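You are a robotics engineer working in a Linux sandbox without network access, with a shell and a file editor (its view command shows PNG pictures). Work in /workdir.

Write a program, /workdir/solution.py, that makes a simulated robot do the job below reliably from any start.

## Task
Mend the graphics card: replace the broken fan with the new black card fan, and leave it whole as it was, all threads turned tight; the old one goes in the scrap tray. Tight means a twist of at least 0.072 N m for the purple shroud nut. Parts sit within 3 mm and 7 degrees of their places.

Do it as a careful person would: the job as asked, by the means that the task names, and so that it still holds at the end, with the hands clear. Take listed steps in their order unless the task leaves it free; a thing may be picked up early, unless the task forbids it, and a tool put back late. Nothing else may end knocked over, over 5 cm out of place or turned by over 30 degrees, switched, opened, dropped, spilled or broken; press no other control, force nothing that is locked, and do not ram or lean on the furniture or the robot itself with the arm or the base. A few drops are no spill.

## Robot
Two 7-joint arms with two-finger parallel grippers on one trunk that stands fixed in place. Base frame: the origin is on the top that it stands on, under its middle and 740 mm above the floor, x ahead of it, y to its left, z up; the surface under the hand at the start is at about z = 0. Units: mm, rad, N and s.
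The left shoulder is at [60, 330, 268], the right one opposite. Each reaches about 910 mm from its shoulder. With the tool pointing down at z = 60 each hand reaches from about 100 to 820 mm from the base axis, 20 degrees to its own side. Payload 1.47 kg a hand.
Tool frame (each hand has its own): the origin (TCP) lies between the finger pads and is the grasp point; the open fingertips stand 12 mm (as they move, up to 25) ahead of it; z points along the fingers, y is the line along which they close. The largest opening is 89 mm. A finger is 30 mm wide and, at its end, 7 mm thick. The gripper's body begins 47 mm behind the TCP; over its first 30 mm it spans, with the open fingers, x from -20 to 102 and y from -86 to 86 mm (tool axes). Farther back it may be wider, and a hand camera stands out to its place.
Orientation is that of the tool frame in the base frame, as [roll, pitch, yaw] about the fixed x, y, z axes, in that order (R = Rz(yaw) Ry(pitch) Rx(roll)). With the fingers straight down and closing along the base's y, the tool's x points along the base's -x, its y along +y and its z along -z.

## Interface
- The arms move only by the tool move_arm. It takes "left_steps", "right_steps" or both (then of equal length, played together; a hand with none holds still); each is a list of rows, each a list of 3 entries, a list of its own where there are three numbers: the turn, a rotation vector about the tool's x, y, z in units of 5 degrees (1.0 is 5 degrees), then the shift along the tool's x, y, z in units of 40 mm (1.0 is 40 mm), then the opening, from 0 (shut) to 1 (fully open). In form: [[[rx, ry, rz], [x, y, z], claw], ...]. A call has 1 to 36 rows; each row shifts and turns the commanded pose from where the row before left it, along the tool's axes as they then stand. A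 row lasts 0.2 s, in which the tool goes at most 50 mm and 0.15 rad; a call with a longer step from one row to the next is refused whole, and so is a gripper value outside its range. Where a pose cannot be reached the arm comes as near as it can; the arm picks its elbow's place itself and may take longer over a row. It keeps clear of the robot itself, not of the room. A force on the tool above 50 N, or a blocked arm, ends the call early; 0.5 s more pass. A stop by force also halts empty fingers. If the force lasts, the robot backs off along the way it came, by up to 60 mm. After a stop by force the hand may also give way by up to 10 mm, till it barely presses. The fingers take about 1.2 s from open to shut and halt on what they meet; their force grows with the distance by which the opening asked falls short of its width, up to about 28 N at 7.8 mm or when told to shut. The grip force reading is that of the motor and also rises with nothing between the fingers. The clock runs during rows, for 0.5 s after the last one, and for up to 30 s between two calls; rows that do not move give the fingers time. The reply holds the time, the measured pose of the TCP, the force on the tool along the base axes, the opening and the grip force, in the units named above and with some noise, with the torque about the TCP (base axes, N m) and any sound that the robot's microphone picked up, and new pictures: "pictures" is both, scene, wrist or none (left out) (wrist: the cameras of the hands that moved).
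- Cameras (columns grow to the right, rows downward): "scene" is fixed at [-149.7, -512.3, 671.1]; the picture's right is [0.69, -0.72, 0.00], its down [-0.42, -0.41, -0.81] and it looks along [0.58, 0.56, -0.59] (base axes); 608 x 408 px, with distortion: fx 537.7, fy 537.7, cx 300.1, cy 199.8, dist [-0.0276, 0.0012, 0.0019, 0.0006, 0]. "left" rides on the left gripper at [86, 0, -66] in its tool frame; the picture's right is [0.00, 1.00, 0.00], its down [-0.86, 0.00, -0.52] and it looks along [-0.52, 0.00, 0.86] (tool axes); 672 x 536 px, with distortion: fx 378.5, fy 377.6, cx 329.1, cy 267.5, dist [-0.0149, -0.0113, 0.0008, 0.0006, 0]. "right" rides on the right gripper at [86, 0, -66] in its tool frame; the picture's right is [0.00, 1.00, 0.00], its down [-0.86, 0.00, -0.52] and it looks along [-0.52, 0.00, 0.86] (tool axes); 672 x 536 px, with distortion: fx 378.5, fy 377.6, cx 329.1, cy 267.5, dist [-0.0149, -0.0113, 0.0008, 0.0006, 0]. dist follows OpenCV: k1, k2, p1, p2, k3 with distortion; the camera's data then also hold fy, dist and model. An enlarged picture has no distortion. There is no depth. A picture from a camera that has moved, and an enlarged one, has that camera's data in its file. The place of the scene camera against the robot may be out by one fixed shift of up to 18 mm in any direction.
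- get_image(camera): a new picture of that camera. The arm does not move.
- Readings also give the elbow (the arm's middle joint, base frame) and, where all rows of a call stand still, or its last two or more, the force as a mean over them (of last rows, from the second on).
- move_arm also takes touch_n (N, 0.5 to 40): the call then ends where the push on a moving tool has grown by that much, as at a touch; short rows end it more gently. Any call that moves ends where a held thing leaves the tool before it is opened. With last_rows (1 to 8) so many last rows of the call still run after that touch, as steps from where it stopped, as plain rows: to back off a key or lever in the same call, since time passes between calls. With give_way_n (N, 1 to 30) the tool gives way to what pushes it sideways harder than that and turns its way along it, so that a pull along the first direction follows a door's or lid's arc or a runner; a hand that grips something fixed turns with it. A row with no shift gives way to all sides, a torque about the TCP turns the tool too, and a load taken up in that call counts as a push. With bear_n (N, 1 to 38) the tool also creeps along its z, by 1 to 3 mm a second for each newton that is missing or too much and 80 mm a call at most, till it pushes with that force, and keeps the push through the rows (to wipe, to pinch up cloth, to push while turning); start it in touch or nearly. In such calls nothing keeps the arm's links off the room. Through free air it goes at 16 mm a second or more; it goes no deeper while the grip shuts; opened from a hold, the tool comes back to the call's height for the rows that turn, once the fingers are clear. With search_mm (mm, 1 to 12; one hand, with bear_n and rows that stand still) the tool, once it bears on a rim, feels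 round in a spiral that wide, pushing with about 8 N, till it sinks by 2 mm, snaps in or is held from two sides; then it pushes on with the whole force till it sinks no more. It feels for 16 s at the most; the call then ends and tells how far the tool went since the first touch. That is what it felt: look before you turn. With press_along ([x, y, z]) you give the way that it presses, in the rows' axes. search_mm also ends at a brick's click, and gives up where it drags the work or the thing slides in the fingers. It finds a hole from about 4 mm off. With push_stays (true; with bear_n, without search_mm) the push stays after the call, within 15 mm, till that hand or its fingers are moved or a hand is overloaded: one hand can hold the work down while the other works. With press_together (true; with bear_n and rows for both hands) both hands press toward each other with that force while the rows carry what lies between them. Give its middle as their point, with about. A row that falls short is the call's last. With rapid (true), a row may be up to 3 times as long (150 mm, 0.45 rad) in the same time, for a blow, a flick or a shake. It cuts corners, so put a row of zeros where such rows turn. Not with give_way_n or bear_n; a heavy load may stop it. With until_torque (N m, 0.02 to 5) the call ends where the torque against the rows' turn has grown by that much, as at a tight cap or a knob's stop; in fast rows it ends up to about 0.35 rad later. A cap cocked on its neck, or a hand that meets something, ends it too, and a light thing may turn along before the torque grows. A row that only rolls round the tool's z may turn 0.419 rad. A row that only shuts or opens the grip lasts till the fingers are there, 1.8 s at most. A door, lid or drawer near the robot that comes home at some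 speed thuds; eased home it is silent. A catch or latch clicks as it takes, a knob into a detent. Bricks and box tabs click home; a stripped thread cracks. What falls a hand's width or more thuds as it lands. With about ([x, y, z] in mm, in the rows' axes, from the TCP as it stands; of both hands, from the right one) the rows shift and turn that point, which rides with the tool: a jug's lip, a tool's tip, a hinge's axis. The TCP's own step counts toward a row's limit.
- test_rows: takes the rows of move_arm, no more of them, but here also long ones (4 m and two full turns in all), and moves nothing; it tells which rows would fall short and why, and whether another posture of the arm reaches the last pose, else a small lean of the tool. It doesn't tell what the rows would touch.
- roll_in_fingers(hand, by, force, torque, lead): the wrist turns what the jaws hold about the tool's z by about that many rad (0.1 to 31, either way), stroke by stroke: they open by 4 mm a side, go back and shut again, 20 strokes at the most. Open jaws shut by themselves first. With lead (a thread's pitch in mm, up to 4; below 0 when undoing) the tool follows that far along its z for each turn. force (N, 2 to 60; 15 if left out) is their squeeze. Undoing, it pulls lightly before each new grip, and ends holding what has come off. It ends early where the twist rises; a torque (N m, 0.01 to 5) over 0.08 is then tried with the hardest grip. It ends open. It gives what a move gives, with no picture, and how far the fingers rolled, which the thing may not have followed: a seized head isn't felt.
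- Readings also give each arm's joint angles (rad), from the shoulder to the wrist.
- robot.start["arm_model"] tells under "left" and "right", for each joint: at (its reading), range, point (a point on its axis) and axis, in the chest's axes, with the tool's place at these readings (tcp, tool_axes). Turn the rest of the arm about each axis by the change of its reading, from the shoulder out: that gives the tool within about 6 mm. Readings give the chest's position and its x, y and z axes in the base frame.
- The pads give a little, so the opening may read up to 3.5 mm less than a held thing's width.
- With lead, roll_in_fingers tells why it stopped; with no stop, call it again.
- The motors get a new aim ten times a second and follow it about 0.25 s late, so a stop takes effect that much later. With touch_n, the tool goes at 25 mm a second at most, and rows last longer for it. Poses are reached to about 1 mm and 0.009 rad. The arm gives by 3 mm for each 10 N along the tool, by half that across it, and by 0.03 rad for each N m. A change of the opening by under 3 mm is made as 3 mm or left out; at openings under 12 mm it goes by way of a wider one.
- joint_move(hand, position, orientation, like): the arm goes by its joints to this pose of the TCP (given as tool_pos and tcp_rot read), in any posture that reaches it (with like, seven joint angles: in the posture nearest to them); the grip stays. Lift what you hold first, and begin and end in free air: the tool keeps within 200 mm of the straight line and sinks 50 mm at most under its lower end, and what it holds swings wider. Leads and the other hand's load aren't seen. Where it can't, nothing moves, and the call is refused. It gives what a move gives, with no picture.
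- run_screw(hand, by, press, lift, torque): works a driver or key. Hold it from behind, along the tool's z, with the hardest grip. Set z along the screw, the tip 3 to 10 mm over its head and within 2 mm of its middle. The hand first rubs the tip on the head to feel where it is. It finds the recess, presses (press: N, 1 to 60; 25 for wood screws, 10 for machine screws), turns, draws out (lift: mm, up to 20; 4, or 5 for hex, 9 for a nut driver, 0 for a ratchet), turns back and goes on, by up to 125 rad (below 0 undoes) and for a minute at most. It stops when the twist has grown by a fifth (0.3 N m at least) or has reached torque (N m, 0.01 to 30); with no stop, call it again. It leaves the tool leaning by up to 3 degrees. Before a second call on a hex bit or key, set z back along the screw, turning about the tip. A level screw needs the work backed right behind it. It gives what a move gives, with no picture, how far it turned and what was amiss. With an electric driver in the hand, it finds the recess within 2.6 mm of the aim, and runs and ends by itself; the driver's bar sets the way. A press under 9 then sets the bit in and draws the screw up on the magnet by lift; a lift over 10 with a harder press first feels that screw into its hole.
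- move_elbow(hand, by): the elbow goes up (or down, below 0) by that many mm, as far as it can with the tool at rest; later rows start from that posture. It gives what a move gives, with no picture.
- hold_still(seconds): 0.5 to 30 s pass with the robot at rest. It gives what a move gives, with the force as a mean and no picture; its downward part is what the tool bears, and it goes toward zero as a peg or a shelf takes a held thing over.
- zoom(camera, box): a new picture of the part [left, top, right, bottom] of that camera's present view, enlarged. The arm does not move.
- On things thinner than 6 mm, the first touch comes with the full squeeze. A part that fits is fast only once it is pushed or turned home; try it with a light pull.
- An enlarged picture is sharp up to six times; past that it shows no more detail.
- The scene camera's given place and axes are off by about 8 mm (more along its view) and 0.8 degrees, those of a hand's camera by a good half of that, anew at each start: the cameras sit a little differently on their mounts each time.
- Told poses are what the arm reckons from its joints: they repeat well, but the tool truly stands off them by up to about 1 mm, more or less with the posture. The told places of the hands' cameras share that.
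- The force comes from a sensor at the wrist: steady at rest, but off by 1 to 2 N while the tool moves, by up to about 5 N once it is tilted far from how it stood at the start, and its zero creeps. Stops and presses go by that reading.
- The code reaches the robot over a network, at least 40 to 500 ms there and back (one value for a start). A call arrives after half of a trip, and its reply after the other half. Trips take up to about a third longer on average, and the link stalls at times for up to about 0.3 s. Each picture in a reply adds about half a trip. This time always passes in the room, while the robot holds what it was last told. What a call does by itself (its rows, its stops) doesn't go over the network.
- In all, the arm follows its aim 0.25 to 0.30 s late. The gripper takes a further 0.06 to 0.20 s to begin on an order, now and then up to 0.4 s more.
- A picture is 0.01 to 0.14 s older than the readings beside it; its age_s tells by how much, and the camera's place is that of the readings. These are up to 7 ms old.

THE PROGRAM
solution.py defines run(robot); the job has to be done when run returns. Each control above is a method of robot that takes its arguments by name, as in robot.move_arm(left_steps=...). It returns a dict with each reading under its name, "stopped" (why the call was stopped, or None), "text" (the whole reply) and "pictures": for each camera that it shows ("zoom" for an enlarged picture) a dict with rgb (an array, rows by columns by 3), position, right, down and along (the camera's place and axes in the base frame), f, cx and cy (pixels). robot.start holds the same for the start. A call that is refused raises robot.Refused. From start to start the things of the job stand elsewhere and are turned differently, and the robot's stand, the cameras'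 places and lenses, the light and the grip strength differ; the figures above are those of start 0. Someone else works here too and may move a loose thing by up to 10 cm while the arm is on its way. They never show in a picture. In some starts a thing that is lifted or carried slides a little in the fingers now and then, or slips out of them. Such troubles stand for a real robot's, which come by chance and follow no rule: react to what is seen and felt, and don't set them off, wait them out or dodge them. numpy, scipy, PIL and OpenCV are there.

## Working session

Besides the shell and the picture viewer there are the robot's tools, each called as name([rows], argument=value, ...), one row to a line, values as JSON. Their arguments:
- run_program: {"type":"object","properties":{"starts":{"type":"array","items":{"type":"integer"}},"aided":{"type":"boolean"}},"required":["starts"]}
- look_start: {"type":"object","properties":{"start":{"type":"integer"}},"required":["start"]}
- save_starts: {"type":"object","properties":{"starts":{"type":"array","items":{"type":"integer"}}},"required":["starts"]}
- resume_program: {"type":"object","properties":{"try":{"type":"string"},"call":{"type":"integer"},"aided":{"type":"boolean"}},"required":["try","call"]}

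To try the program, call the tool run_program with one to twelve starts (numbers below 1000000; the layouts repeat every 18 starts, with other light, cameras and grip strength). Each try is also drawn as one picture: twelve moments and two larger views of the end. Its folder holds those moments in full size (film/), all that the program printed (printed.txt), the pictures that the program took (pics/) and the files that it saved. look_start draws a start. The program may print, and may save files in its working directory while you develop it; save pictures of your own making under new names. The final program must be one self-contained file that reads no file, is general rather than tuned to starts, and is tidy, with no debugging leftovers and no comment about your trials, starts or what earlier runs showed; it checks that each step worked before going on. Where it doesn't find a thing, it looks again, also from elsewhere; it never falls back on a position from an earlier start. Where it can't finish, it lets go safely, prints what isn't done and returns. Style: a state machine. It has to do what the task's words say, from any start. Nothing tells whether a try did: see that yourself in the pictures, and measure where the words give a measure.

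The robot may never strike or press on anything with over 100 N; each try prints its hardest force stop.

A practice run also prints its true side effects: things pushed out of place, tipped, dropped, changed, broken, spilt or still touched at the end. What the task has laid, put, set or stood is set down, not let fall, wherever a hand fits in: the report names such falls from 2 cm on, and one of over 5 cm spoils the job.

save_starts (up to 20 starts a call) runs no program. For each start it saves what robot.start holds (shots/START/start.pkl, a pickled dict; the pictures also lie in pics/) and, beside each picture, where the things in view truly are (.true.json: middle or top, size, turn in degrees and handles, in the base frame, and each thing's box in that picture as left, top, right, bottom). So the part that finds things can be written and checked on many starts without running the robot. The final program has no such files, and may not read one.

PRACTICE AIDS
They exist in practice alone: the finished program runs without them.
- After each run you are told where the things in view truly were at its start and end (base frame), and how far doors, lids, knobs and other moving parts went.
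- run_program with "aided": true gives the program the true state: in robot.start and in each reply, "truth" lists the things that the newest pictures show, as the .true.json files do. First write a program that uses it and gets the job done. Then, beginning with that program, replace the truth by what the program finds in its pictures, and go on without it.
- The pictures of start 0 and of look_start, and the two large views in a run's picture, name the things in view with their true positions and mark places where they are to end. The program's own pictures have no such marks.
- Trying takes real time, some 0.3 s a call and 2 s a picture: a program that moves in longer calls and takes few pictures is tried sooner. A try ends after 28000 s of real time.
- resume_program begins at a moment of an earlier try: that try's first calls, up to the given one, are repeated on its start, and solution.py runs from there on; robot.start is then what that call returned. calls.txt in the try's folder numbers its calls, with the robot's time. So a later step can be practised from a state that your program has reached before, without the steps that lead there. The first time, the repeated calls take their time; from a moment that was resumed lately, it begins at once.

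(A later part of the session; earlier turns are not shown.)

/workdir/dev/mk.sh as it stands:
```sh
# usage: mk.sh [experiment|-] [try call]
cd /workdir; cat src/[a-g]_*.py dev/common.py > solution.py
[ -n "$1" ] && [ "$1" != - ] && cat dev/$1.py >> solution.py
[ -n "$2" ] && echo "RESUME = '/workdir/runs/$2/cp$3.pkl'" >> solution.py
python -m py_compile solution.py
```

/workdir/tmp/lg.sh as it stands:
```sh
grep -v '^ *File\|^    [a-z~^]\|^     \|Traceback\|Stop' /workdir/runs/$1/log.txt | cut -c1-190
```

```bash
cd /workdir; sh tmp/lg.sh $(ls runs | tail -1) | grep -v "elbow\|sight nut 0" | cut -c1-130 | head -24; sh dev/mk.sh - 049_start294 1399
```

```text
== check_nut_parked turn 3 call 356 t 718.0
   369 lead nut [194.27 50.84 13.50]
   378 sight nut 1 [191.02 43.59 6.35] off [-3.25 -7.25 -7.15] tilt 1.851 support 0.490
   384 sight nut 1 [190.52 42.50 6.71] off [-3.04 -7.07 -8.25] tilt 1.578 support 0.773
   389 grip [-2.15 -1.01 20.35] opening 14.700 spot [197.29 56.35 31.62 1.12 -0.31 0.15]
   390 park nut [160.00 125.00 13.80] [164.50 117.23 32.19 -1.05 0.30 0.18]
   396 lowered [0.32 -0.32 -0.31] [-0.20 -0.20 0.90]
== check_nut_parked turn 3 call 398 t 784.9
   406 sight nut 1 [157.45 129.56 6.75] off [-2.87 4.88 -6.74] tilt 1.614 support 1.000
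   410 grip [-9.14 -0.09 15.10] opening 16.800 spot [158.55 132.44 28.30 1.83 -0.00 0.00]
   411 park nut [120.88 141.27 12.38] [129.98 143.24 27.38 3.35 -0.23 1.08]
   414 STOP stopped in row 12 (right hand): the held thing left the tool; the commanded pose is now the measured one [130.5, 142.8
!! 414 check_nut_parked: the nut slipped out of the fingers
== check_nut_parked turn 3 call 416 t 826.4
   429 lead nut [122.38 101.88 13.50]
   440 sight nut 1 [120.54 101.30 -0.76] off [-1.85 -0.59 -14.26] tilt 3.133 support 1.000
   446 sight nut 1 [120.67 101.70 0.09] off [0.11 0.34 -12.65] tilt 3.129 support 1.000
   450 grip [-9.23 -0.03 15.31] opening 14.700 spot [121.88 110.69 28.09 1.43 -0.00 -0.00]
   451 park nut [120.88 141.27 12.33] [130.12 143.27 27.49 3.35 -0.23 1.08]
   457 lowered [0.45 -0.07 0.23] [-0.10 0.40 0.80]
== check_nut_parked turn 3 call 459 t 899.5
   467 sight nut 1 [112.50 139.11 7.55] off [-8.83 -2.09 -5.00] tilt 1.513 support 0.883
   472 grip [-8.95 0.10 14.99] opening 16.800 spot [110.16 141.13 28.41 3.05 0.00 0.00]
   473 park nut [165.79 125.66 12.59] [174.18 126.61 27.87 3.25 -0.12 1.04]
```

resume_program(try="049_start294", call=1399)

```text
start 294: the program ran to its end; ended at 3114 s after 93 calls; force stops 0; side effects: none; picture: runs/053_start294/film.png
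truly, at the start (base frame, mm): black card fan middle [180.0, -14.0, 36.0], turned -90.0 degrees; black card fan middle [162.0, -242.0, 6.0], turned 41.0 degrees; white fan shroud middle [180.0, -50.0, 45.0], turned -90.0 degrees; purple shroud nut middle [159.0, 26.0, 52.0], turned -90.0 degrees; purple shroud nut middle [201.0, 26.0, 52.0], turned -90.0 degrees; purple shroud nut middle [159.0, -126.0, 52.0], turned -90.0 degrees; purple shroud nut middle [201.0, -126.0, 52.0], turned -90.0 degrees; broken fan middle [180.0, -86.0, 36.0], turned -90.0 degrees; scrap tray top [165.0, 180.0, 4.0], turned -90.0 degrees; graphics card leaflet middle [402.0, -166.0, 133.0], turned -102.0 degrees; scrap tray middle [165.0, 180.0, 12.0], turned -90.0 degrees; blue controller card middle [240.0, 413.0, 36.0], turned -90.0 degrees; twin fan card middle [180.0, -50.0, 34.0], turned -90.0 degrees
truly, at the end (base frame, mm): black card fan middle [180.0, -14.0, 36.0], turned -90.0 degrees; black card fan middle [180.0, -86.0, 36.0], turned 90.0 degrees; white fan shroud middle [180.0, -50.0, 45.0], turned -90.0 degrees; purple shroud nut middle [159.0, 26.0, 52.0], turned -58.0 degrees; purple shroud nut middle [201.0, 26.0, 52.0], turned -36.0 degrees; purple shroud nut middle [159.0, -126.0, 52.0], turned 2.0 degrees; purple shroud nut middle [201.0, -126.0, 52.0], turned -88.0 degrees; broken fan middle [160.0, 166.0, 10.0], turned -85.0 degrees; scrap tray top [160.0, 167.0, 4.0], turned -85.0 degrees; twin fan card middle [180.0, -50.0, 34.0], turned -90.0 degrees; scrap tray middle [160.0, 167.0, 12.0], turned -85.0 degrees; graphics card leaflet middle [402.0, -166.0, 133.0], turned -102.0 degrees; yellow backup module middle [130.0, 395.0, 20.0], turned -90.0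 degrees; blue controller card middle [240.0, 413.0, 36.0], turned -90.0 degrees
The card is mended.
```

```bash
cd /workdir; cp -r src tmp/src_v9; sh dev/mk.sh e_drop; tail -2 solution.py
```

```text
    if 'file' not in k and 'slipped' in str(a[0]): return _print('!!', DEV['calls'], *a, file=LOG, flush=True)
    _p2(*a, **k)
```

run_program(starts=[311,312,313,314,318,321,323,324])

```text
start 311: the program ran to its end; ended at 2721 s after 1355 calls; force stops 0; side effects: none; picture: runs/054_start311/film.png
truly, at the start (base frame, mm): black card fan middle [230.0, -64.0, 36.0], turned -90.0 degrees; white fan shroud middle [230.0, -100.0, 45.0], turned -90.0 degrees; purple shroud nut middle [209.0, -24.0, 52.0], turned -90.0 degrees; purple shroud nut middle [251.0, -24.0, 52.0], turned -90.0 degrees; purple shroud nut middle [209.0, -176.0, 52.0], turned -90.0 degrees; purple shroud nut middle [251.0, -176.0, 52.0], turned -90.0 degrees; broken fan middle [230.0, -136.0, 36.0], turned -90.0 degrees; scrap tray top [215.0, 130.0, 4.0], turned -90.0 degrees; graphics card leaflet middle [493.0, -184.0, 133.0], turned -91.0 degrees; scrap tray middle [215.0, 130.0, 12.0], turned -90.0 degrees; twin fan card middle [230.0, -100.0, 34.0], turned -90.0 degrees; blue controller card middle [290.0, 363.0, 36.0], turned -90.0 degrees
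truly, at the end (base frame, mm): black card fan middle [230.0, -64.0, 36.0], turned -90.0 degrees; black card fan middle [230.0, -136.0, 36.0], turned -90.0 degrees; white fan shroud middle [231.0, -100.0, 45.0], turned -90.0 degrees; purple shroud nut middle [251.0, -24.0, 52.0], turned -25.0 degrees; purple shroud nut middle [209.0, -24.0, 52.0], turned -84.0 degrees; purple shroud nut middle [209.0, -176.0, 52.0], turned -39.0 degrees; purple shroud nut middle [251.0, -176.0, 52.0], turned -41.0 degrees; broken fan middle [214.0, 130.0, 10.0], turned -90.0 degrees; scrap tray top [215.0, 130.0, 4.0], turned -90.0 degrees; twin fan card middle [230.0, -100.0, 34.0], turned -90.0 degrees; scrap tray middle [215.0, 130.0, 12.0], turned -90.0 degrees; graphics card leaflet middle [493.0, -184.0, 133.0], turned -91.0 degrees; yellow backup module middle [180.0, 345.0, 20.0], turned -90.0 degrees; blue controller card middle [290.0, 363.0, 36.0], turned -90.0 degrees
start_nut: the fingers missed the nut
The card is mended.

start 312: the program ran to its end; ended at 1317 s after 690 calls; force stops 0; side effects: none; picture: runs/054_start312/film.png
truly, at the start (base frame, mm): black card fan middle [180.0, -14.0, 36.0], turned -90.0 degrees; black card fan middle [162.0, -242.0, 6.0], turned 41.0 degrees; white fan shroud middle [180.0, -50.0, 45.0], turned -90.0 degrees; purple shroud nut middle [159.0, 26.0, 52.0], turned -90.0 degrees; purple shroud nut middle [201.0, 26.0, 52.0], turned -90.0 degrees; purple shroud nut middle [159.0, -126.0, 52.0], turned -90.0 degrees; purple shroud nut middle [201.0, -126.0, 52.0], turned -90.0 degrees; broken fan middle [180.0, -86.0, 36.0], turned -90.0 degrees; scrap tray top [165.0, 180.0, 4.0], turned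 -90.0 degrees; graphics card leaflet middle [401.0, -168.0, 133.0], turned -102.0 degrees; scrap tray middle [165.0, 180.0, 12.0], turned -90.0 degrees; twin fan card middle [180.0, -50.0, 34.0], turned -90.0 degrees; blue controller card middle [240.0, 413.0, 36.0], turned -90.0 degrees
truly, at the end (base frame, mm): black card fan middle [162.0, -242.0, 6.0], turned 41.0 degrees; white fan shroud middle [180.0, -50.0, 45.0], turned -90.0 degrees; purple shroud nut middle [156.0, 111.0, 7.0], turned -93.0 degrees; purple shroud nut middle [232.0, 102.0, 7.0], turned 68.0 degrees; purple shroud nut middle [280.0, 54.0, 7.0], turned -111.0 degrees; purple shroud nut middle [270.0, 112.0, 7.0], turned 36.0 degrees; scrap tray top [167.0, 183.0, 4.0], turned -89.0 degrees; scrap tray middle [167.0, 183.0, 12.0], turned -89.0 degrees; twin fan card middle [180.0, -50.0, 34.0], turned -90.0 degrees; graphics card leaflet middle [401.0, -168.0, 133.0], turned -102.0 degrees
check_nut_parked: the fingers met something by the nut
check_nut_parked: the fingers met something by the nut
check_nut_parked: the fingers met something by the nut
check_nut_parked: the fingers met something by the nut
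check_nut_parked: the fingers met something by the nut
check_nut_parked: the fingers met something by the nut
check_nut_parked: the fingers met something by the nut
check_nut_parked: the fingers met something by the nut
check_nut_parked: the fingers met something by the nut
check_nut_parked: the fingers met something by the nut
check_nut_parked: the fingers met something by the nut
check_nut_parked: the fingers met something by the nut
Not done: take the nuts off, take the shroud off, put the broken fan in the scrap tray, seat the new fan, put the shroud back, turn the nuts tight, get the hand clear

start 313: the program ran to its end; ended at 2565 s after 1289 calls; force stops 0; side effects: none; picture: runs/054_start313/film.png
truly, at the start (base frame, mm): black card fan middle [280.0, -14.0, 36.0], turned -90.0 degrees; black card fan middle [139.0, -147.0, 6.0], turned 42.0 degrees; white fan shroud middle [280.0, -50.0, 45.0], turned -90.0 degrees; purple shroud nut middle [259.0, 26.0, 52.0], turned -90.0 degrees; purple shroud nut middle [301.0, 26.0, 52.0], turned -90.0 degrees; purple shroud nut middle [259.0, -126.0, 52.0], turned -90.0 degrees; purple shroud nut middle [301.0, -126.0, 52.0], turned -90.0 degrees; broken fan middle [280.0, -86.0, 36.0], turned -90.0 degrees; scrap tray top [265.0, 180.0, 4.0], turned -90.0 degrees; graphics card leaflet middle [505.0, -20.0, 133.0], turned -89.0 degrees; scrap tray middle [265.0, 180.0, 12.0], turned -90.0 degrees; twin fan card middle [280.0, -50.0, 34.0], turned -90.0 degrees; blue controller card middle [340.0, 413.0, 36.0], turned -90.0 degrees; yellow backup module middle [230.0, 395.0, 20.0], turned -90.0 degrees; white air filter middle [365.0, 510.0, 35.0], turned -90.0 degrees; white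 air filter middle [315.0, 510.0, 35.0], turned -90.0 degrees
truly, at the end (base frame, mm): black card fan middle [280.0, -15.0, 36.0], turned -90.0 degrees; black card fan middle [280.0, -86.0, 36.0], turned 89.0 degrees; white fan shroud middle [279.0, -50.0, 45.0], turned -90.0 degrees; purple shroud nut middle [259.0, 26.0, 52.0], turned 81.0 degrees; purple shroud nut middle [301.0, 26.0, 52.0], turned -37.0 degrees; purple shroud nut middle [259.0, -126.0, 52.0], turned -42.0 degrees; purple shroud nut middle [301.0, -126.0, 52.0], turned 32.0 degrees; broken fan middle [264.0, 189.0, 10.0], turned -108.0 degrees; scrap tray top [265.0, 180.0, 4.0], turned -90.0 degrees; twin fan card middle [280.0, -50.0, 34.0], turned -90.0 degrees; scrap tray middle [265.0, 180.0, 12.0], turned -90.0 degrees; graphics card leaflet middle [505.0, -19.0, 133.0], turned -89.0 degrees; yellow backup module middle [230.0, 395.0, 20.0], turned -90.0 degrees; blue controller card middle [340.0, 413.0, 36.0], turned -90.0 degrees
seat_fan: the new fan was not found
The card is mended.

start 314: the program ran to its end; ended at 2545 s after 1372 calls; force stops 0; side effects: none; picture: runs/054_start314/film.png
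truly, at the start (base frame, mm): black card fan middle [280.0, -14.0, 36.0], turned -90.0 degrees; black card fan middle [186.0, -227.0, 6.0], turned 136.0 degrees; white fan shroud middle [280.0, -50.0, 45.0], turned -90.0 degrees; purple shroud nut middle [259.0, 26.0, 52.0], turned -90.0 degrees; purple shroud nut middle [301.0, 26.0, 52.0], turned -90.0 degrees; purple shroud nut middle [259.0, -126.0, 52.0], turned -90.0 degrees; purple shroud nut middle [301.0, -126.0, 52.0], turned -90.0 degrees; broken fan middle [280.0, -86.0, 36.0], turned -90.0 degrees; scrap tray top [265.0, 180.0, 4.0], turned -90.0 degrees; scrap tray middle [265.0, 180.0, 12.0], turned -90.0 degrees; blue controller card middle [340.0, 413.0, 36.0], turned -90.0 degrees; graphics card leaflet middle [551.0, -103.0, 133.0], turned -95.0 degrees; twin fan card middle [280.0, -50.0, 34.0], turned -90.0 degrees; yellow backup module middle [230.0, 395.0, 20.0], turned -90.0 degrees; white air filter middle [365.0, 510.0, 35.0], turned -90.0 degrees; white air filter middle [315.0, 510.0, 35.0], turned -90.0 degrees
truly, at the end (base frame, mm): black card fan middle [281.0, -15.0, 36.0], turned -90.0 degrees; black card fan middle [280.0, -86.0, 36.0], turned 180.0 degrees; white fan shroud middle [279.0, -50.0, 45.0], turned -90.0 degrees; purple shroud nut middle [259.0, 26.0, 52.0], turned -37.0 degrees; purple shroud nut middle [301.0, 26.0, 52.0], turned -46.0 degrees; purple shroud nut middle [259.0, -126.0, 52.0], turned -54.0 degrees; purple shroud nut middle [301.0, -126.0, 52.0], turned -37.0 degrees; broken fan middle [265.0, 181.0, 10.0], turned -90.0 degrees; scrap tray top [265.0, 180.0, 4.0], turned -90.0 degrees; twin fan card middle [280.0, -50.0, 34.0], turned -90.0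 degrees; scrap tray middle [265.0, 180.0, 12.0], turned -90.0 degrees; graphics card leaflet middle [551.0, -103.0, 133.0], turned -95.0 degrees; yellow backup module middle [230.0, 395.0, 20.0], turned -90.0 degrees; blue controller card middle [340.0, 413.0, 36.0], turned -90.0 degrees
scrap_fan: stopped in row 4 (right hand): the held thing left the tool; the commanded pose is now the measured one
The card is mended.

start 318: the program ran to its end; ended at 2292 s after 1049 calls; force stops 0; side effects: none; picture: runs/054_start318/film.png
truly, at the start (base frame, mm): black card fan middle [280.0, -64.0, 36.0], turned -90.0 degrees; black card fan middle [102.0, -165.0, 6.0], turned -58.0 degrees; white fan shroud middle [280.0, -100.0, 45.0], turned -90.0 degrees; purple shroud nut middle [259.0, -24.0, 52.0], turned -90.0 degrees; purple shroud nut middle [301.0, -24.0, 52.0], turned -90.0 degrees; purple shroud nut middle [259.0, -176.0, 52.0], turned -90.0 degrees; purple shroud nut middle [301.0, -176.0, 52.0], turned -90.0 degrees; broken fan middle [280.0, -136.0, 36.0], turned -90.0 degrees; scrap tray top [265.0, 130.0, 4.0], turned -90.0 degrees; graphics card leaflet middle [510.0, -64.0, 133.0], turned -79.0 degrees; twin fan card middle [280.0, -100.0, 34.0], turned -90.0 degrees; scrap tray middle [265.0, 130.0, 12.0], turned -90.0 degrees; blue controller card middle [340.0, 363.0, 36.0], turned -90.0 degrees
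truly, at the end (base frame, mm): black card fan middle [281.0, -65.0, 36.0], turned -90.0 degrees; black card fan middle [280.0, -136.0, 36.0], turned 0.0 degrees; white fan shroud middle [280.0, -100.0, 45.0], turned -90.0 degrees; purple shroud nut middle [259.0, -24.0, 52.0], turned -29.0 degrees; purple shroud nut middle [301.0, -24.0, 52.0], turned -86.0 degrees; purple shroud nut middle [259.0, -176.0, 52.0], turned -25.0 degrees; purple shroud nut middle [301.0, -176.0, 52.0], turned -28.0 degrees; broken fan middle [266.0, 130.0, 10.0], turned -90.0 degrees; scrap tray top [265.0, 130.0, 4.0], turned -90.0 degrees; twin fan card middle [280.0, -100.0, 34.0], turned -90.0 degrees; scrap tray middle [265.0, 130.0, 12.0], turned -90.0 degrees; graphics card leaflet middle [510.0, -64.0, 133.0], turned -79.0 degrees; blue controller card middle [340.0, 363.0, 36.0], turned -90.0 degrees
The card is mended.

start 321: the program ran to its end; ended at 2167 s after 1003 calls; force stops 1, the hardest at 50 N; side effects: none; picture: runs/054_start321/film.png
truly, at the start (base frame, mm): black card fan middle [230.0, -14.0, 36.0], turned -90.0 degrees; black card fan middle [30.0, -158.0, 6.0], turned -29.0 degrees; white fan shroud middle [230.0, -50.0, 45.0], turned -90.0 degrees; purple shroud nut middle [209.0, 26.0, 52.0], turned -90.0 degrees; purple shroud nut middle [251.0, 26.0, 52.0], turned -90.0 degrees; purple shroud nut middle [209.0, -126.0, 52.0], turned -90.0 degrees; purple shroud nut middle [251.0, -126.0, 52.0], turned -90.0 degrees; broken fan middle [230.0, -86.0, 36.0], turned -90.0 degrees; scrap tray top [215.0, 180.0, 4.0], turned -90.0 degrees; graphics card leaflet middle [444.0, -185.0, 133.0], turned -82.0 degrees;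 scrap tray middle [215.0, 180.0, 12.0], turned -90.0 degrees; twin fan card middle [230.0, -50.0, 34.0], turned -90.0 degrees; blue controller card middle [290.0, 413.0, 36.0], turned -90.0 degrees; yellow backup module middle [180.0, 395.0, 20.0], turned -90.0 degrees; white air filter middle [315.0, 510.0, 35.0], turned -90.0 degrees
truly, at the end (base frame, mm): black card fan middle [231.0, -14.0, 36.0], turned -90.0 degrees; black card fan middle [230.0, -86.0, 36.0], turned 90.0 degrees; white fan shroud middle [231.0, -50.0, 45.0], turned -90.0 degrees; purple shroud nut middle [310.0, 96.0, 7.0], turned -14.0 degrees; purple shroud nut middle [336.0, -38.0, 7.0], turned 98.0 degrees; purple shroud nut middle [368.0, 113.0, 7.0], turned -77.0 degrees; twin fan card middle [231.0, -50.0, 34.0], turned -90.0 degrees; graphics card leaflet middle [459.0, -186.0, 133.0], turned -83.0 degrees; scrap tray middle [215.0, 180.0, 12.0], turned -90.0 degrees
check_nut_parked: something is in the way of the nut
start_nut: the fingers missed the nut
start_nut: the fingers missed the nut
start_nut: stopped in row 2 (right hand): the force on the tool passed its limit at 50 N (the readings are from after the stop); the commanded pose is now the measured one
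start_nut: stopped in row 2 (right hand): the held thing left the tool; the commanded pose is now the measured one
start_nut: the fingers missed the nut
start_nut: the fingers missed the nut
start_nut: the fingers missed the nut
start_nut: the fingers met something by the nut
start_nut: the fingers missed the nut
start_nut: the fingers missed the nut
start_nut: the fingers missed the nut
Not done: turn the nuts tight, get the hand clear

start 323: the program ran to its end; ended at 2501 s after 1205 calls; force stops 1, the hardest at 50 N; side effects: none; picture: runs/054_start323/film.png
truly, at the start (base frame, mm): black card fan middle [280.0, -14.0, 36.0], turned -90.0 degrees; black card fan middle [263.0, -242.0, 6.0], turned -29.0 degrees; white fan shroud middle [280.0, -50.0, 45.0], turned -90.0 degrees; purple shroud nut middle [259.0, 26.0, 52.0], turned -90.0 degrees; purple shroud nut middle [301.0, 26.0, 52.0], turned -90.0 degrees; purple shroud nut middle [259.0, -126.0, 52.0], turned -90.0 degrees; purple shroud nut middle [301.0, -126.0, 52.0], turned -90.0 degrees; broken fan middle [280.0, -86.0, 36.0], turned -90.0 degrees; scrap tray top [265.0, 180.0, 4.0], turned -90.0 degrees; graphics card leaflet middle [500.0, -164.0, 133.0], turned -94.0 degrees; scrap tray middle [265.0, 180.0, 12.0], turned -90.0 degrees; twin fan card middle [280.0, -50.0, 34.0], turned -90.0 degrees; blue controller card middle [340.0, 413.0, 36.0], turned -90.0 degrees; yellow backup module middle [230.0, 395.0, 20.0], turned -90.0 degrees
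truly, at the end (base frame, mm): black card fan middle [280.0, -15.0, 36.0], turned -90.0 degrees; black card fan middle [280.0, -86.0, 36.0], turned 90.0 degrees; white fan shroud middle [280.0, -50.0, 45.0], turned -91.0 degrees; purple shroud nut middle [259.0, 26.0, 52.0], turned -41.0 degrees; purple shroud nut middle [301.0, 26.0, 52.0], turned 49.0 degrees; purple shroud nut middle [259.0, -126.0, 52.0], turned -144.0 degrees; purple shroud nut middle [301.0, -126.0, 52.0], turned -35.0 degrees; broken fan middle [266.0, 185.0, 10.0], turned -89.0 degrees; scrap tray top [265.0, 180.0, 4.0], turned -90.0 degrees; twin fan card middle [280.0, -50.0, 34.0], turned -90.0 degrees; scrap tray middle [265.0, 180.0, 12.0], turned -90.0 degrees; graphics card leaflet middle [500.0, -164.0, 133.0], turned -94.0 degrees; yellow backup module middle [230.0, 395.0, 20.0], turned -90.0 degrees; blue controller card middle [340.0, 413.0, 36.0], turned -90.0 degrees
check_nut_parked: the fingers met something by the nut
check_nut_parked: something is in the way of the nut
start_nut: stopped in row 2 (right hand): the force on the tool passed its limit at 50 N (the readings are from after the stop); the commanded pose is now the measured one
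The card is mended.

start 324: the program ran to its end; ended at 3165 s after 1378 calls; force stops 0; side effects: none; picture: runs/054_start324/film.png
truly, at the start (base frame, mm): black card fan middle [330.0, -64.0, 36.0], turned -90.0 degrees; black card fan middle [430.0, -196.0, 6.0], turned 92.0 degrees; white fan shroud middle [330.0, -100.0, 45.0], turned -90.0 degrees; purple shroud nut middle [309.0, -24.0, 52.0], turned -90.0 degrees; purple shroud nut middle [351.0, -24.0, 52.0], turned -90.0 degrees; purple shroud nut middle [309.0, -176.0, 52.0], turned -90.0 degrees; purple shroud nut middle [351.0, -176.0, 52.0], turned -90.0 degrees; broken fan middle [330.0, -136.0, 36.0], turned -90.0 degrees; scrap tray top [315.0, 130.0, 4.0], turned -90.0 degrees; graphics card leaflet middle [610.0, -208.0, 133.0], turned -95.0 degrees; twin fan card middle [330.0, -100.0, 34.0], turned -90.0 degrees; scrap tray middle [315.0, 130.0, 12.0], turned -90.0 degrees; blue controller card middle [390.0, 363.0, 36.0], turned -90.0 degrees
truly, at the end (base frame, mm): black card fan middle [330.0, -64.0, 36.0], turned -90.0 degrees; black card fan middle [330.0, -136.0, 36.0], turned -90.0 degrees; white fan shroud middle [330.0, -99.0, 45.0], turned 90.0 degrees; purple shroud nut middle [309.0, -23.0, 52.0], turned -39.0 degrees; purple shroud nut middle [351.0, -24.0, 52.0], turned 64.0 degrees; purple shroud nut middle [309.0, -175.0, 52.0], turned 91.0 degrees; purple shroud nut middle [351.0, -176.0, 52.0], turned -124.0 degrees; broken fan middle [313.0, 131.0, 10.0], turned -90.0 degrees; scrap tray top [315.0, 130.0, 4.0], turned -90.0 degrees; twin fan card middle [330.0, -100.0, 34.0], turned -90.0 degrees; scrap tray middle [315.0,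 130.0, 12.0], turned -90.0 degrees; graphics card leaflet middle [610.0, -208.0, 133.0], turned -95.0 degrees; yellow backup module middle [280.0, 345.0, 20.0], turned -90.0 degrees; blue controller card middle [390.0, 363.0, 36.0], turned -90.0 degrees
The card is mended.
```

```bash
cd /workdir && ls runs | tail -20 && wc -l src/*.py && cat tmp/lg.sh && cat tmp/tr.py
```

```text
048_start286
049_start290
049_start292
049_start294
049_start295
049_start298
049_start301
049_start309
050_start292
051_start295
052_start292
053_start294
054_start311
054_start312
054_start313
054_start314
054_start318
054_start321
054_start323
054_start324
   69 src/a_head.py
  274 src/b_arm.py
  190 src/c_see.py
  353 src/d_parts.py
  128 src/e_bench.py
  290 src/f_hand.py
  357 src/g_job.py
 1661 total
grep -v '^ *File\|^    [a-z~^]\|^     \|Traceback\|Stop' /workdir/runs/$1/log.txt | cut -c1-190
import re,sys
run,a,b=sys.argv[1],int(sys.argv[2]),int(sys.argv[3])
for l in open(f'/workdir/runs/{run}/trace.txt'):
    n=int(l.split()[0])
    if a<=n<=b:
        g=re.findall(r'\[([^]]*)\]',l); o=re.search(r'\] ([\d.]+) \[',l).group(1)
        print(n,l.split()[1][:5],g[0],'j7',g[1].split(',')[-1],'open',o,'F',g[3],'M',g[4].split(',')[-1])
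```

```bash
cd /workdir && cat src/g_job.py
```

```text
# ---------------------------------------------------------------- the job

STROKE = 4.59
ROLL_PER_ROW = 0.418
PITCH = 0.7
THREAD_LENGTH = 4.1
STROKES_PER_THREAD = int(np.ceil(THREAD_LENGTH / PITCH * 2 * PI / STROKE))
TWIST_WANTED, TWIST_ENOUGH = 0.13, 0.1
STEEPEST_LEAN = 1.1
ON_EDGE = 1.72
IDLE_SPOT = ([-95.0, 720.0, OUTLOOK_HEIGHT], 1.95)
CLEAR_HEIGHT = 250.0
MOST_VISITS = 12
STEPS = ['take the nuts off', 'take the shroud off', 'put the broken fan in the scrap tray',
         'seat the new fan', 'put the shroud back', 'turn the nuts tight', 'get the hand clear']


class Repair:
    """The state machine. Each state looks at how things are, does its step and gives the next state."""

    def __init__(self, robot):
        self.bench = Bench(robot)
        self.arm, self.hand = self.bench.arm, Hand(self.bench)
        self.fixture = self.tray = self.shroud = self.old_fan = self.new_fan = None
        self.nuts, self.studs, self.turn, self.steps_done = [], list(STUDS), 0, 0

    def run(self, state):
        visits = Counter()
        while state and visits[state, self.turn] < MOST_VISITS:
            visits[state, self.turn] += 1
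            try:
                checkpoint(self, state)
                state = state()
            except (Setback, self.bench.robot.Refused) as setback:
                print(f'{state.__name__}: {setback}')
                self.recover()
        print('Not done: ' + ', '.join(STEPS[self.steps_done:]) if state else 'The card is mended.')

    def recover(self):
        """Put down what the hand holds and get clear."""
        arm, hand = self.arm, self.hand
        for _ in range(3):
            try:
                if hand.held:
                    self.park()
            except (Setback, self.bench.robot.Refused) as setback:
                print(f'recover: {setback}')
                self.bench.table.block(arm.place, 30)
        if hand.held:
            arm.move(arm.spot.at(0), stride=3, touch_n=3)
            hand.held = None
        arm.move(max(arm.gap, arm.opening + 8, NUT.gap))
        hand.rise()

    def step_done(self, state):
        self.steps_done, self.turn = self.steps_done + 1, 0
        return state

    def on_card(self, x, y, z):
        return self.fixture.pose @ pose_of([x, y, z])

    def free_places(self, part):
        """Places on the bare table with room for a part, and its yaw there: the nearest and handiest first."""
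        arm, table, kind = self.arm, self.bench.table, part.kind
        cells, places = table.cells[::3, ::3].reshape(-1, 3), []
        radii = length(cells[:, :2] - arm.base)
        cramped = (190 if part.fallen else 140) - table.elbow_room(cells)
        awkward = 3 * np.maximum([cramped, abs(radii - 400) - 130, 170 - cells[:, 0]], 0).sum(0)
        for yaw in yaw_of(self.fixture.pose) + np.array([0, PI / 2] if kind is SHROUD else [0]):
            points = cells[:, None] + np.outer(np.linspace(-1, 1, 7), rotation(yaw * UP)[:, 1] * (kind.half[1] - kind.half[0]))
            rooms = np.min([table.room(points), *(other.distance(points) for other in self.hand.others(part))], 0).min(1) - kind.half[0]
            costs = length(cells - part.place) + 5 * np.maximum(38 - rooms, 0) + awkward
            fits = (rooms > 22) & (radii > 235) & (cells[:, 0] > ROBOT_FRONT)
            places += [(cost, x, y, yaw) for cost, (x, y, _) in zip(costs[fits], cells[fits])]
        return sorted(places)

    def park(self, tipping=0.0):
        """Set the held part down on the table. To tip it, the fingers lean toward the arm's base or to a side."""
        arm, hand, part, options = self.arm, self.hand, self.hand.held, []
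        kind, slope = part.kind, part.fallen * part.slope - tipping
        turns = (-2.6, -1.9, 1.9, 2.6) if tipping else [part.fallen * np.clip(wrap(part.turned), -2.4, 2.4)]
        for (cost, x, y, yaw), turn in product(self.free_places(part), turns):
            goal = pose_of([x, y, kind.stance(slope) + kind.height / 2], yaw)
            goal = kind.tumbled(turned_to(goal, arm.bearing([x, y]) + turn, 0 if part.fallen else kind.period), [0, -tipping, 0])
            if len(options) < 150 and not hand.clash(apply(hand.spot_for(goal).pose, hand_points(kind.gap + 12))):
                options.append((cost + 2 * max(step.z for step in hand.route_for(goal)), goal))
        goal = next((goal for _, goal in sorted(options, key=lambda option: option[0]) if hand.can_put(goal)), None)
        if goal is None:
            raise Setback('there is no room on the table')
        note('park', hand.held.name, goal[:3, 3], np.array(hand.spot_for(goal)))
        hand.set_down(goal)

    def move_to_table(self, part):
        """Move a part that has just been found to the bare table. If it has fallen over, tip it toward upright."""
        hand, kind = self.hand, part.kind
        if part.slope > kind.rights + 0.25:
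            turns, leans, asides = ((0, -0.27, 0.27), [0], [-9]) if kind is NUT else ([0], LEANS, [0])
            leans = [lean for lean in leans if kind is NUT or part.slope + lean - STEEPEST_LEAN < ON_EDGE]
            grasp = hand.choose_grasp(part, None if part.upside_down else turns, leans, asides)
            if grasp and not grasp.clash:
                hand.take(part, grasp)
                return self.park(min(part.slope - kind.rights, STEEPEST_LEAN - grasp.lean))
        if part.fallen:
            self.bench.table.block(part.place, 20)
        grasp = hand.choose_grasp(part)
        hand.take(part, grasp)
        self.park(min(0.5 - grasp.lean, 0))

    def take_plainly(self, part):
        """Take a part that has just been found, squarely from the table. Failing that, only move it to an easier place."""
        grasp = self.hand.choose_grasp(part)
        if part.stands_on_table and grasp and not grasp.lean and not grasp.aside:
            self.hand.take(part, grasp)
        else:
            self.move_to_table(part)
        return self.hand.held is not None

    def measure_card(self):
        """Fit the open card's standoffs, seen from two sides."""
        arm, card, views = self.arm, self.fixture, []
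        middle = card.place + 125 * UP
        for turn in (0.7, -0.7):
            heading = yaw_of(turned_to(card.pose, arm.bearing(middle), PI)) + turn
            self.hand.travel(arm.facing(middle, heading), FULL_OPENING)
            views += [self.bench.zoom(self.on_card(0, y, 36)[:3, 3], 38) for y in (STUDS[0][1], STUDS[2][1])]
        found = fit(views, [STANDOFFS], card.pose, [3, 3, 0, 0, 0, 0.03])
        note('card', (found.pose - card.pose)[:3, 3], yaw_of(found.pose), 'support', found.support)
        if found.support < 0.4:
            raise Setback('the card could not be made out')
        card.pose = found.pose

    def sits_on_stud(self, nut, turn):
        """Look from two sides whether a nut is on its stud. The hand ends over it, turned to begin a stroke."""
        stud, views = self.on_card(*self.studs[self.turn], NUT_TOP + THREAD_LENGTH / 2), []
        spot = self.hand.fingers_at(NUT, pose_of(stud[:3, 3] + 45 * UP, self.arm.bearing(stud[:3, 3])))
        self.hand.travel(spot, NUT.gap)
        views.append(self.bench.zoom(stud[:3, 3] - 5 * UP, 20))
        self.arm.go(spot.spun(turn), swing=ROLL_PER_ROW, rest=2)
        views.append(self.bench.zoom(stud[:3, 3] - 5 * UP, 20))
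        found = max((fit(views, [KNURL], guess, [3, 3, 3, 0, 0, 0]) for guess in [stud, *spot_nuts(views[1], stud[2, 3])]),
                    key=lambda found: found.support)
        note('on stud', (found.pose - stud)[:3, 3] + THREAD_LENGTH / 2 * UP, 'support', found.support)
        if found.support < GOOD_SUPPORT or length((found.pose - stud)[:3, 3]) > 7:
            return False
        nut.seen_at(found.pose)
        return True

    def caught_by_stud(self, nut):
        """Whether a nut that has just been found has come to sit on a stud. That stud's turn is then now."""
        for k, stud in enumerate(self.studs):
            if length(self.on_card(*stud, NUT_TOP + THREAD_LENGTH / 2)[:3, 3] - nut.place) < 5:
                self.studs[k], self.studs[self.turn] = self.studs[self.turn], stud
                return True
        return False

    def come_to_nut(self, nut):
        """Put the open fingers round the nut that has just been seen on its stud."""
        spot = self.hand.fingers_at(NUT, pose_of([*nut.place[:2], NUT_TOP], self.arm.spot.heading))
        self.hand.reach_down(spot, nut)
        return spot

    def holds_twist(self, end, unloaded):
        """Turn on in small steps, at most till the fingers slip; tells whether the nut is tight."""
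        arm, twists = self.arm, [0.0] * 4
        while len(twists) < 30 and np.mean(twists[-4:]) < TWIST_WANTED:
            arm.go(end._replace(heading=arm.spot.heading - 0.05), rest=2)
            twists.append(arm.read('moment')[2] - unloaded)
        note('twist', unloaded, np.array(twists[4:]), arm.opening)
        return np.convolve(twists, np.ones(4) / 4).max() > TWIST_ENOUGH

    # ------------------------------------------------------------ the states

    def clear_view(self):
        idle = self.bench.idle
        idle.go(idle.spot.at(OUTLOOK_HEIGHT))
        idle.jump(idle.facing(*IDLE_SPOT))
        return self.find_card

    def find_card(self):
        bench = self.bench
        bench.survey()
        cards = [card for view in bench.views for card in spot_cards(view)]
        if not cards:
            raise Setback('the card was not found')
        card = min(cards, key=lambda card: sum(length((card - other)[:3, 3]) for other in cards))
        bench.calibrate(apply(card, [0, SEAT_Y, FAN_TOP - HUB_DEPTH]))
        bench.chart()
        cards = [other for view in bench.views for other in spot_cards(view)]
        card = min(cards + [card], key=lambda other: sum(length((other - each)[:3, 3]) for each in cards))
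        self.fixture = Part('card', FIXTURE, card)
        return self.find_parts

    def find_parts(self):
        bench = self.bench
        trays = [tray for view in bench.views for tray in spot_trays(view, TRAY.height)]
        fans = [fan for view in bench.views for fan in spot_red_hubs(view, BLACK_FAN.height) if self.fixture.distance(fan[:3, 3])]
        if not trays or not fans:
            bench.survey()
            raise Setback('the tray or the spare fan was not found')
        fan = max(fans, key=lambda fan: sum(length((fan - other)[:3, 3]) < 8 for other in fans))
        self.tray, self.new_fan = Part('scrap tray', TRAY, trays[0]), Part('new fan', BLACK_FAN, fan)
        self.shroud = Part('shroud', SHROUD, self.on_card(0, 0, PLATE_TOP))
        self.old_fan = Part('broken fan', BROKEN_FAN, self.on_card(0, -SEAT_Y, FAN_TOP))
        self.nuts = [Part('nut', NUT, self.on_card(x, y, NUT_TOP)) for x, y in STUDS]
        good_fan = Part('good fan', BLACK_FAN, self.on_card(0, SEAT_Y, FAN_TOP))
        self.hand.parts = [self.fixture, self.tray, self.new_fan, self.shroud, self.old_fan, good_fan, *self.nuts]
        bench.chart()
        for part in (self.fixture, self.tray, self.new_fan):
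            bench.table.leave_out(part)
        self.hand.find(self.new_fan)
        note('card', self.fixture.place, yaw_of(self.fixture.pose), 'tray', self.tray.place, 'fan', self.new_fan.place)
        return self.undo_nut

    def undo_nut(self):
        arm, nut = self.arm, self.nuts[self.turn]
        if not self.sits_on_stud(nut, -STROKE / 2):
            return self.check_nut_parked
        first = self.come_to_nut(nut)
        for stroke in range(STROKES_PER_THREAD + 2):
            start = first.at(first.z + min(stroke * PITCH * STROKE / (2 * PI), THREAD_LENGTH))
            end = start.spun(STROKE)
            arm.go(start, rest=2)
            unloaded = arm.force[2]
            arm.go(0, end, end, swing=ROLL_PER_ROW)
            if stroke >= STROKES_PER_THREAD - 1:
                arm.go(end.at(end.z + 2.3), rest=3)
                note('tug', stroke, arm.force[2] - unloaded, arm.opening)
                if arm.force[2] - unloaded > -0.9:
                    nut.pose = pose_of(arm.place - (first.z - NUT_TOP) * UP)
                    self.hand.hold(nut)
                    self.park()
                    return self.check_nut_parked
                arm.go(end)
            arm.go(NUT.gap - 2, start, swing=ROLL_PER_ROW)
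        arm.go(first.spun(STROKE / 2), swing=ROLL_PER_ROW)
        arm.wrench(-2 * PI)
        raise Setback('a nut does not come off')

    def check_nut_parked(self):
        nut = self.nuts[self.turn]
        self.hand.find(nut)
        if self.caught_by_stud(nut):
            return self.undo_nut
        if not nut.stands_on_table:
            self.move_to_table(nut)
            return self.check_nut_parked
        self.turn += 1
        return self.undo_nut if self.turn < len(STUDS) else self.step_done(self.lift_shroud)

    def lift_shroud(self):
        self.hand.find(self.shroud)
        if self.shroud.stands_on_table:
            return self.step_done(self.scrap_fan)
        self.move_to_table(self.shroud)
        return self.lift_shroud

    def scrap_fan(self):
        hand, fan = self.hand, self.old_fan
        hand.find(self.tray)
        hand.find(fan)
        inside = apply(np.linalg.inv(self.tray.pose), fan.place)
        if (abs(inside[:2]) < 35).all() and inside[2] < -5:
            return self.step_done(self.seat_fan)
        if fan.fallen:
            self.move_to_table(fan)
            return self.scrap_fan
        hand.take(fan, hand.choose_grasp(fan))
        middle = turned_to(levelled(self.tray.pose, TRAY_FLOOR + fan.kind.height), self.arm.bearing(self.tray.place), PI / 2)
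        for tilt, turn in product((0, 0.2, -0.2, 0.35, -0.35), (0, PI / 2, -PI / 2, PI)):
            goal = nudged(nudged(middle, [0, 0, fan.kind.half[0] * abs(tilt), 0, 0, turn]), [0, 0, 0, 0, tilt, 0])
            if hand.can_put(goal):
                hand.set_down(goal)
                return self.scrap_fan
        raise Setback('the scrap tray is out of reach')

    def seat_fan(self):
        hand, fan = self.hand, self.new_fan
        self.measure_card()
        hand.find(fan)
        seat = self.on_card(0, -SEAT_Y, FAN_TOP)
        note('miss', fan.miss(seat))
        if fan.miss(seat) < 1.6:
            return self.step_done(self.fit_shroud)
        if not self.take_plainly(fan):
            return self.seat_fan
        goal = turned_to(nudged(seat, [0, 0, 0, 0, 0, PI / 2]), self.arm.bearing(seat[:3, 3]), PI)
        hand.carry(goal)
        hand.check_grip()
        hand.insert(disturbed(goal, 'fan'), 6, 1.2)
        return self.seat_fan

    def fit_shroud(self):
        hand, shroud = self.hand, self.shroud
        hand.find(shroud)
        goal = self.on_card(0, 0, PLATE_TOP)
        note('miss', shroud.miss(goal))
        if shroud.miss(goal) < 3.5:
            return self.step_done(self.start_nut)
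        if not self.take_plainly(shroud):
            return self.fit_shroud
        goal = nudged(goal, [0, 0, 0, 0, 0, shroud.turned])
        hand.carry(goal)
        hand.check_grip()
        hand.insert(disturbed(goal, 'shroud'), 15, 2.0)
        return self.fit_shroud

    def start_nut(self):
        arm, hand, nut = self.arm, self.hand, self.nuts[self.turn]
        hand.find(nut)
        if self.caught_by_stud(nut):
            return self.tighten_nut
        if not self.take_plainly(nut):
            return self.start_nut
        stud = self.on_card(*self.studs[self.turn], STUD_TOP)
        heading = arm.bearing(stud[:3, 3])
        hand.carry(pose_of([*stud[:2, 3], NUT_TOP + THREAD_LENGTH], heading))
        hand.check_grip()
        found = fit([self.bench.zoom(stud[:3, 3] - 4 * UP, 12)], [STUD], stud, [2, 2, 0, 0, 0, 0], 2.0)
        note('stud', (found.pose - stud)[:3, 3], found.support)
        stud = found.pose if found.support > 0.35 else stud
        hand.insert(disturbed(pose_of([*stud[:2, 3], NUT_TOP + THREAD_LENGTH], heading), 'nut'), 9, 2.0)
        return self.tighten_nut

    def tighten_nut(self):
        arm, nut = self.arm, self.nuts[self.turn]
        if not self.sits_on_stud(nut, STROKE / 2):
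            return self.start_nut
        home = self.come_to_nut(nut)
        start, end = home.at(home.z + 1), home.spun(-STROKE)
        unloaded = []
        for stroke in range(STROKES_PER_THREAD + 4):
            arm.go(start, swing=ROLL_PER_ROW, rest=2)
            unloaded.append(arm.read('moment')[2])
            arm.go(0, rest=1)
            stopped = arm.move(end, swing=0.2, until_torque=0.05)
            stopped and note('stroke', stroke, arm.spot.heading - start.heading, arm.read('moment'), arm.force, arm.opening)
            tight = stopped and self.holds_twist(end, np.mean(unloaded))
            arm.go(NUT.gap - 2, end._replace(heading=arm.spot.heading))
            if tight:
                self.hand.rise()
                return self.check_nut_home
        raise Setback('a nut does not get tight')

    def check_nut_home(self):
        nut = self.nuts[self.turn]
        if not self.sits_on_stud(nut, STROKE / 2) or nut.place[2] > NUT_TOP + 2:
            return self.tighten_nut
        self.turn += 1
        return self.start_nut if self.turn < len(STUDS) else self.step_done(self.withdraw)

    def withdraw(self):
        self.arm.move(self.arm.spot.at(CLEAR_HEIGHT))


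def run(robot):
    repair = Repair(robot)
    repair.run(repair.clear_view)
```

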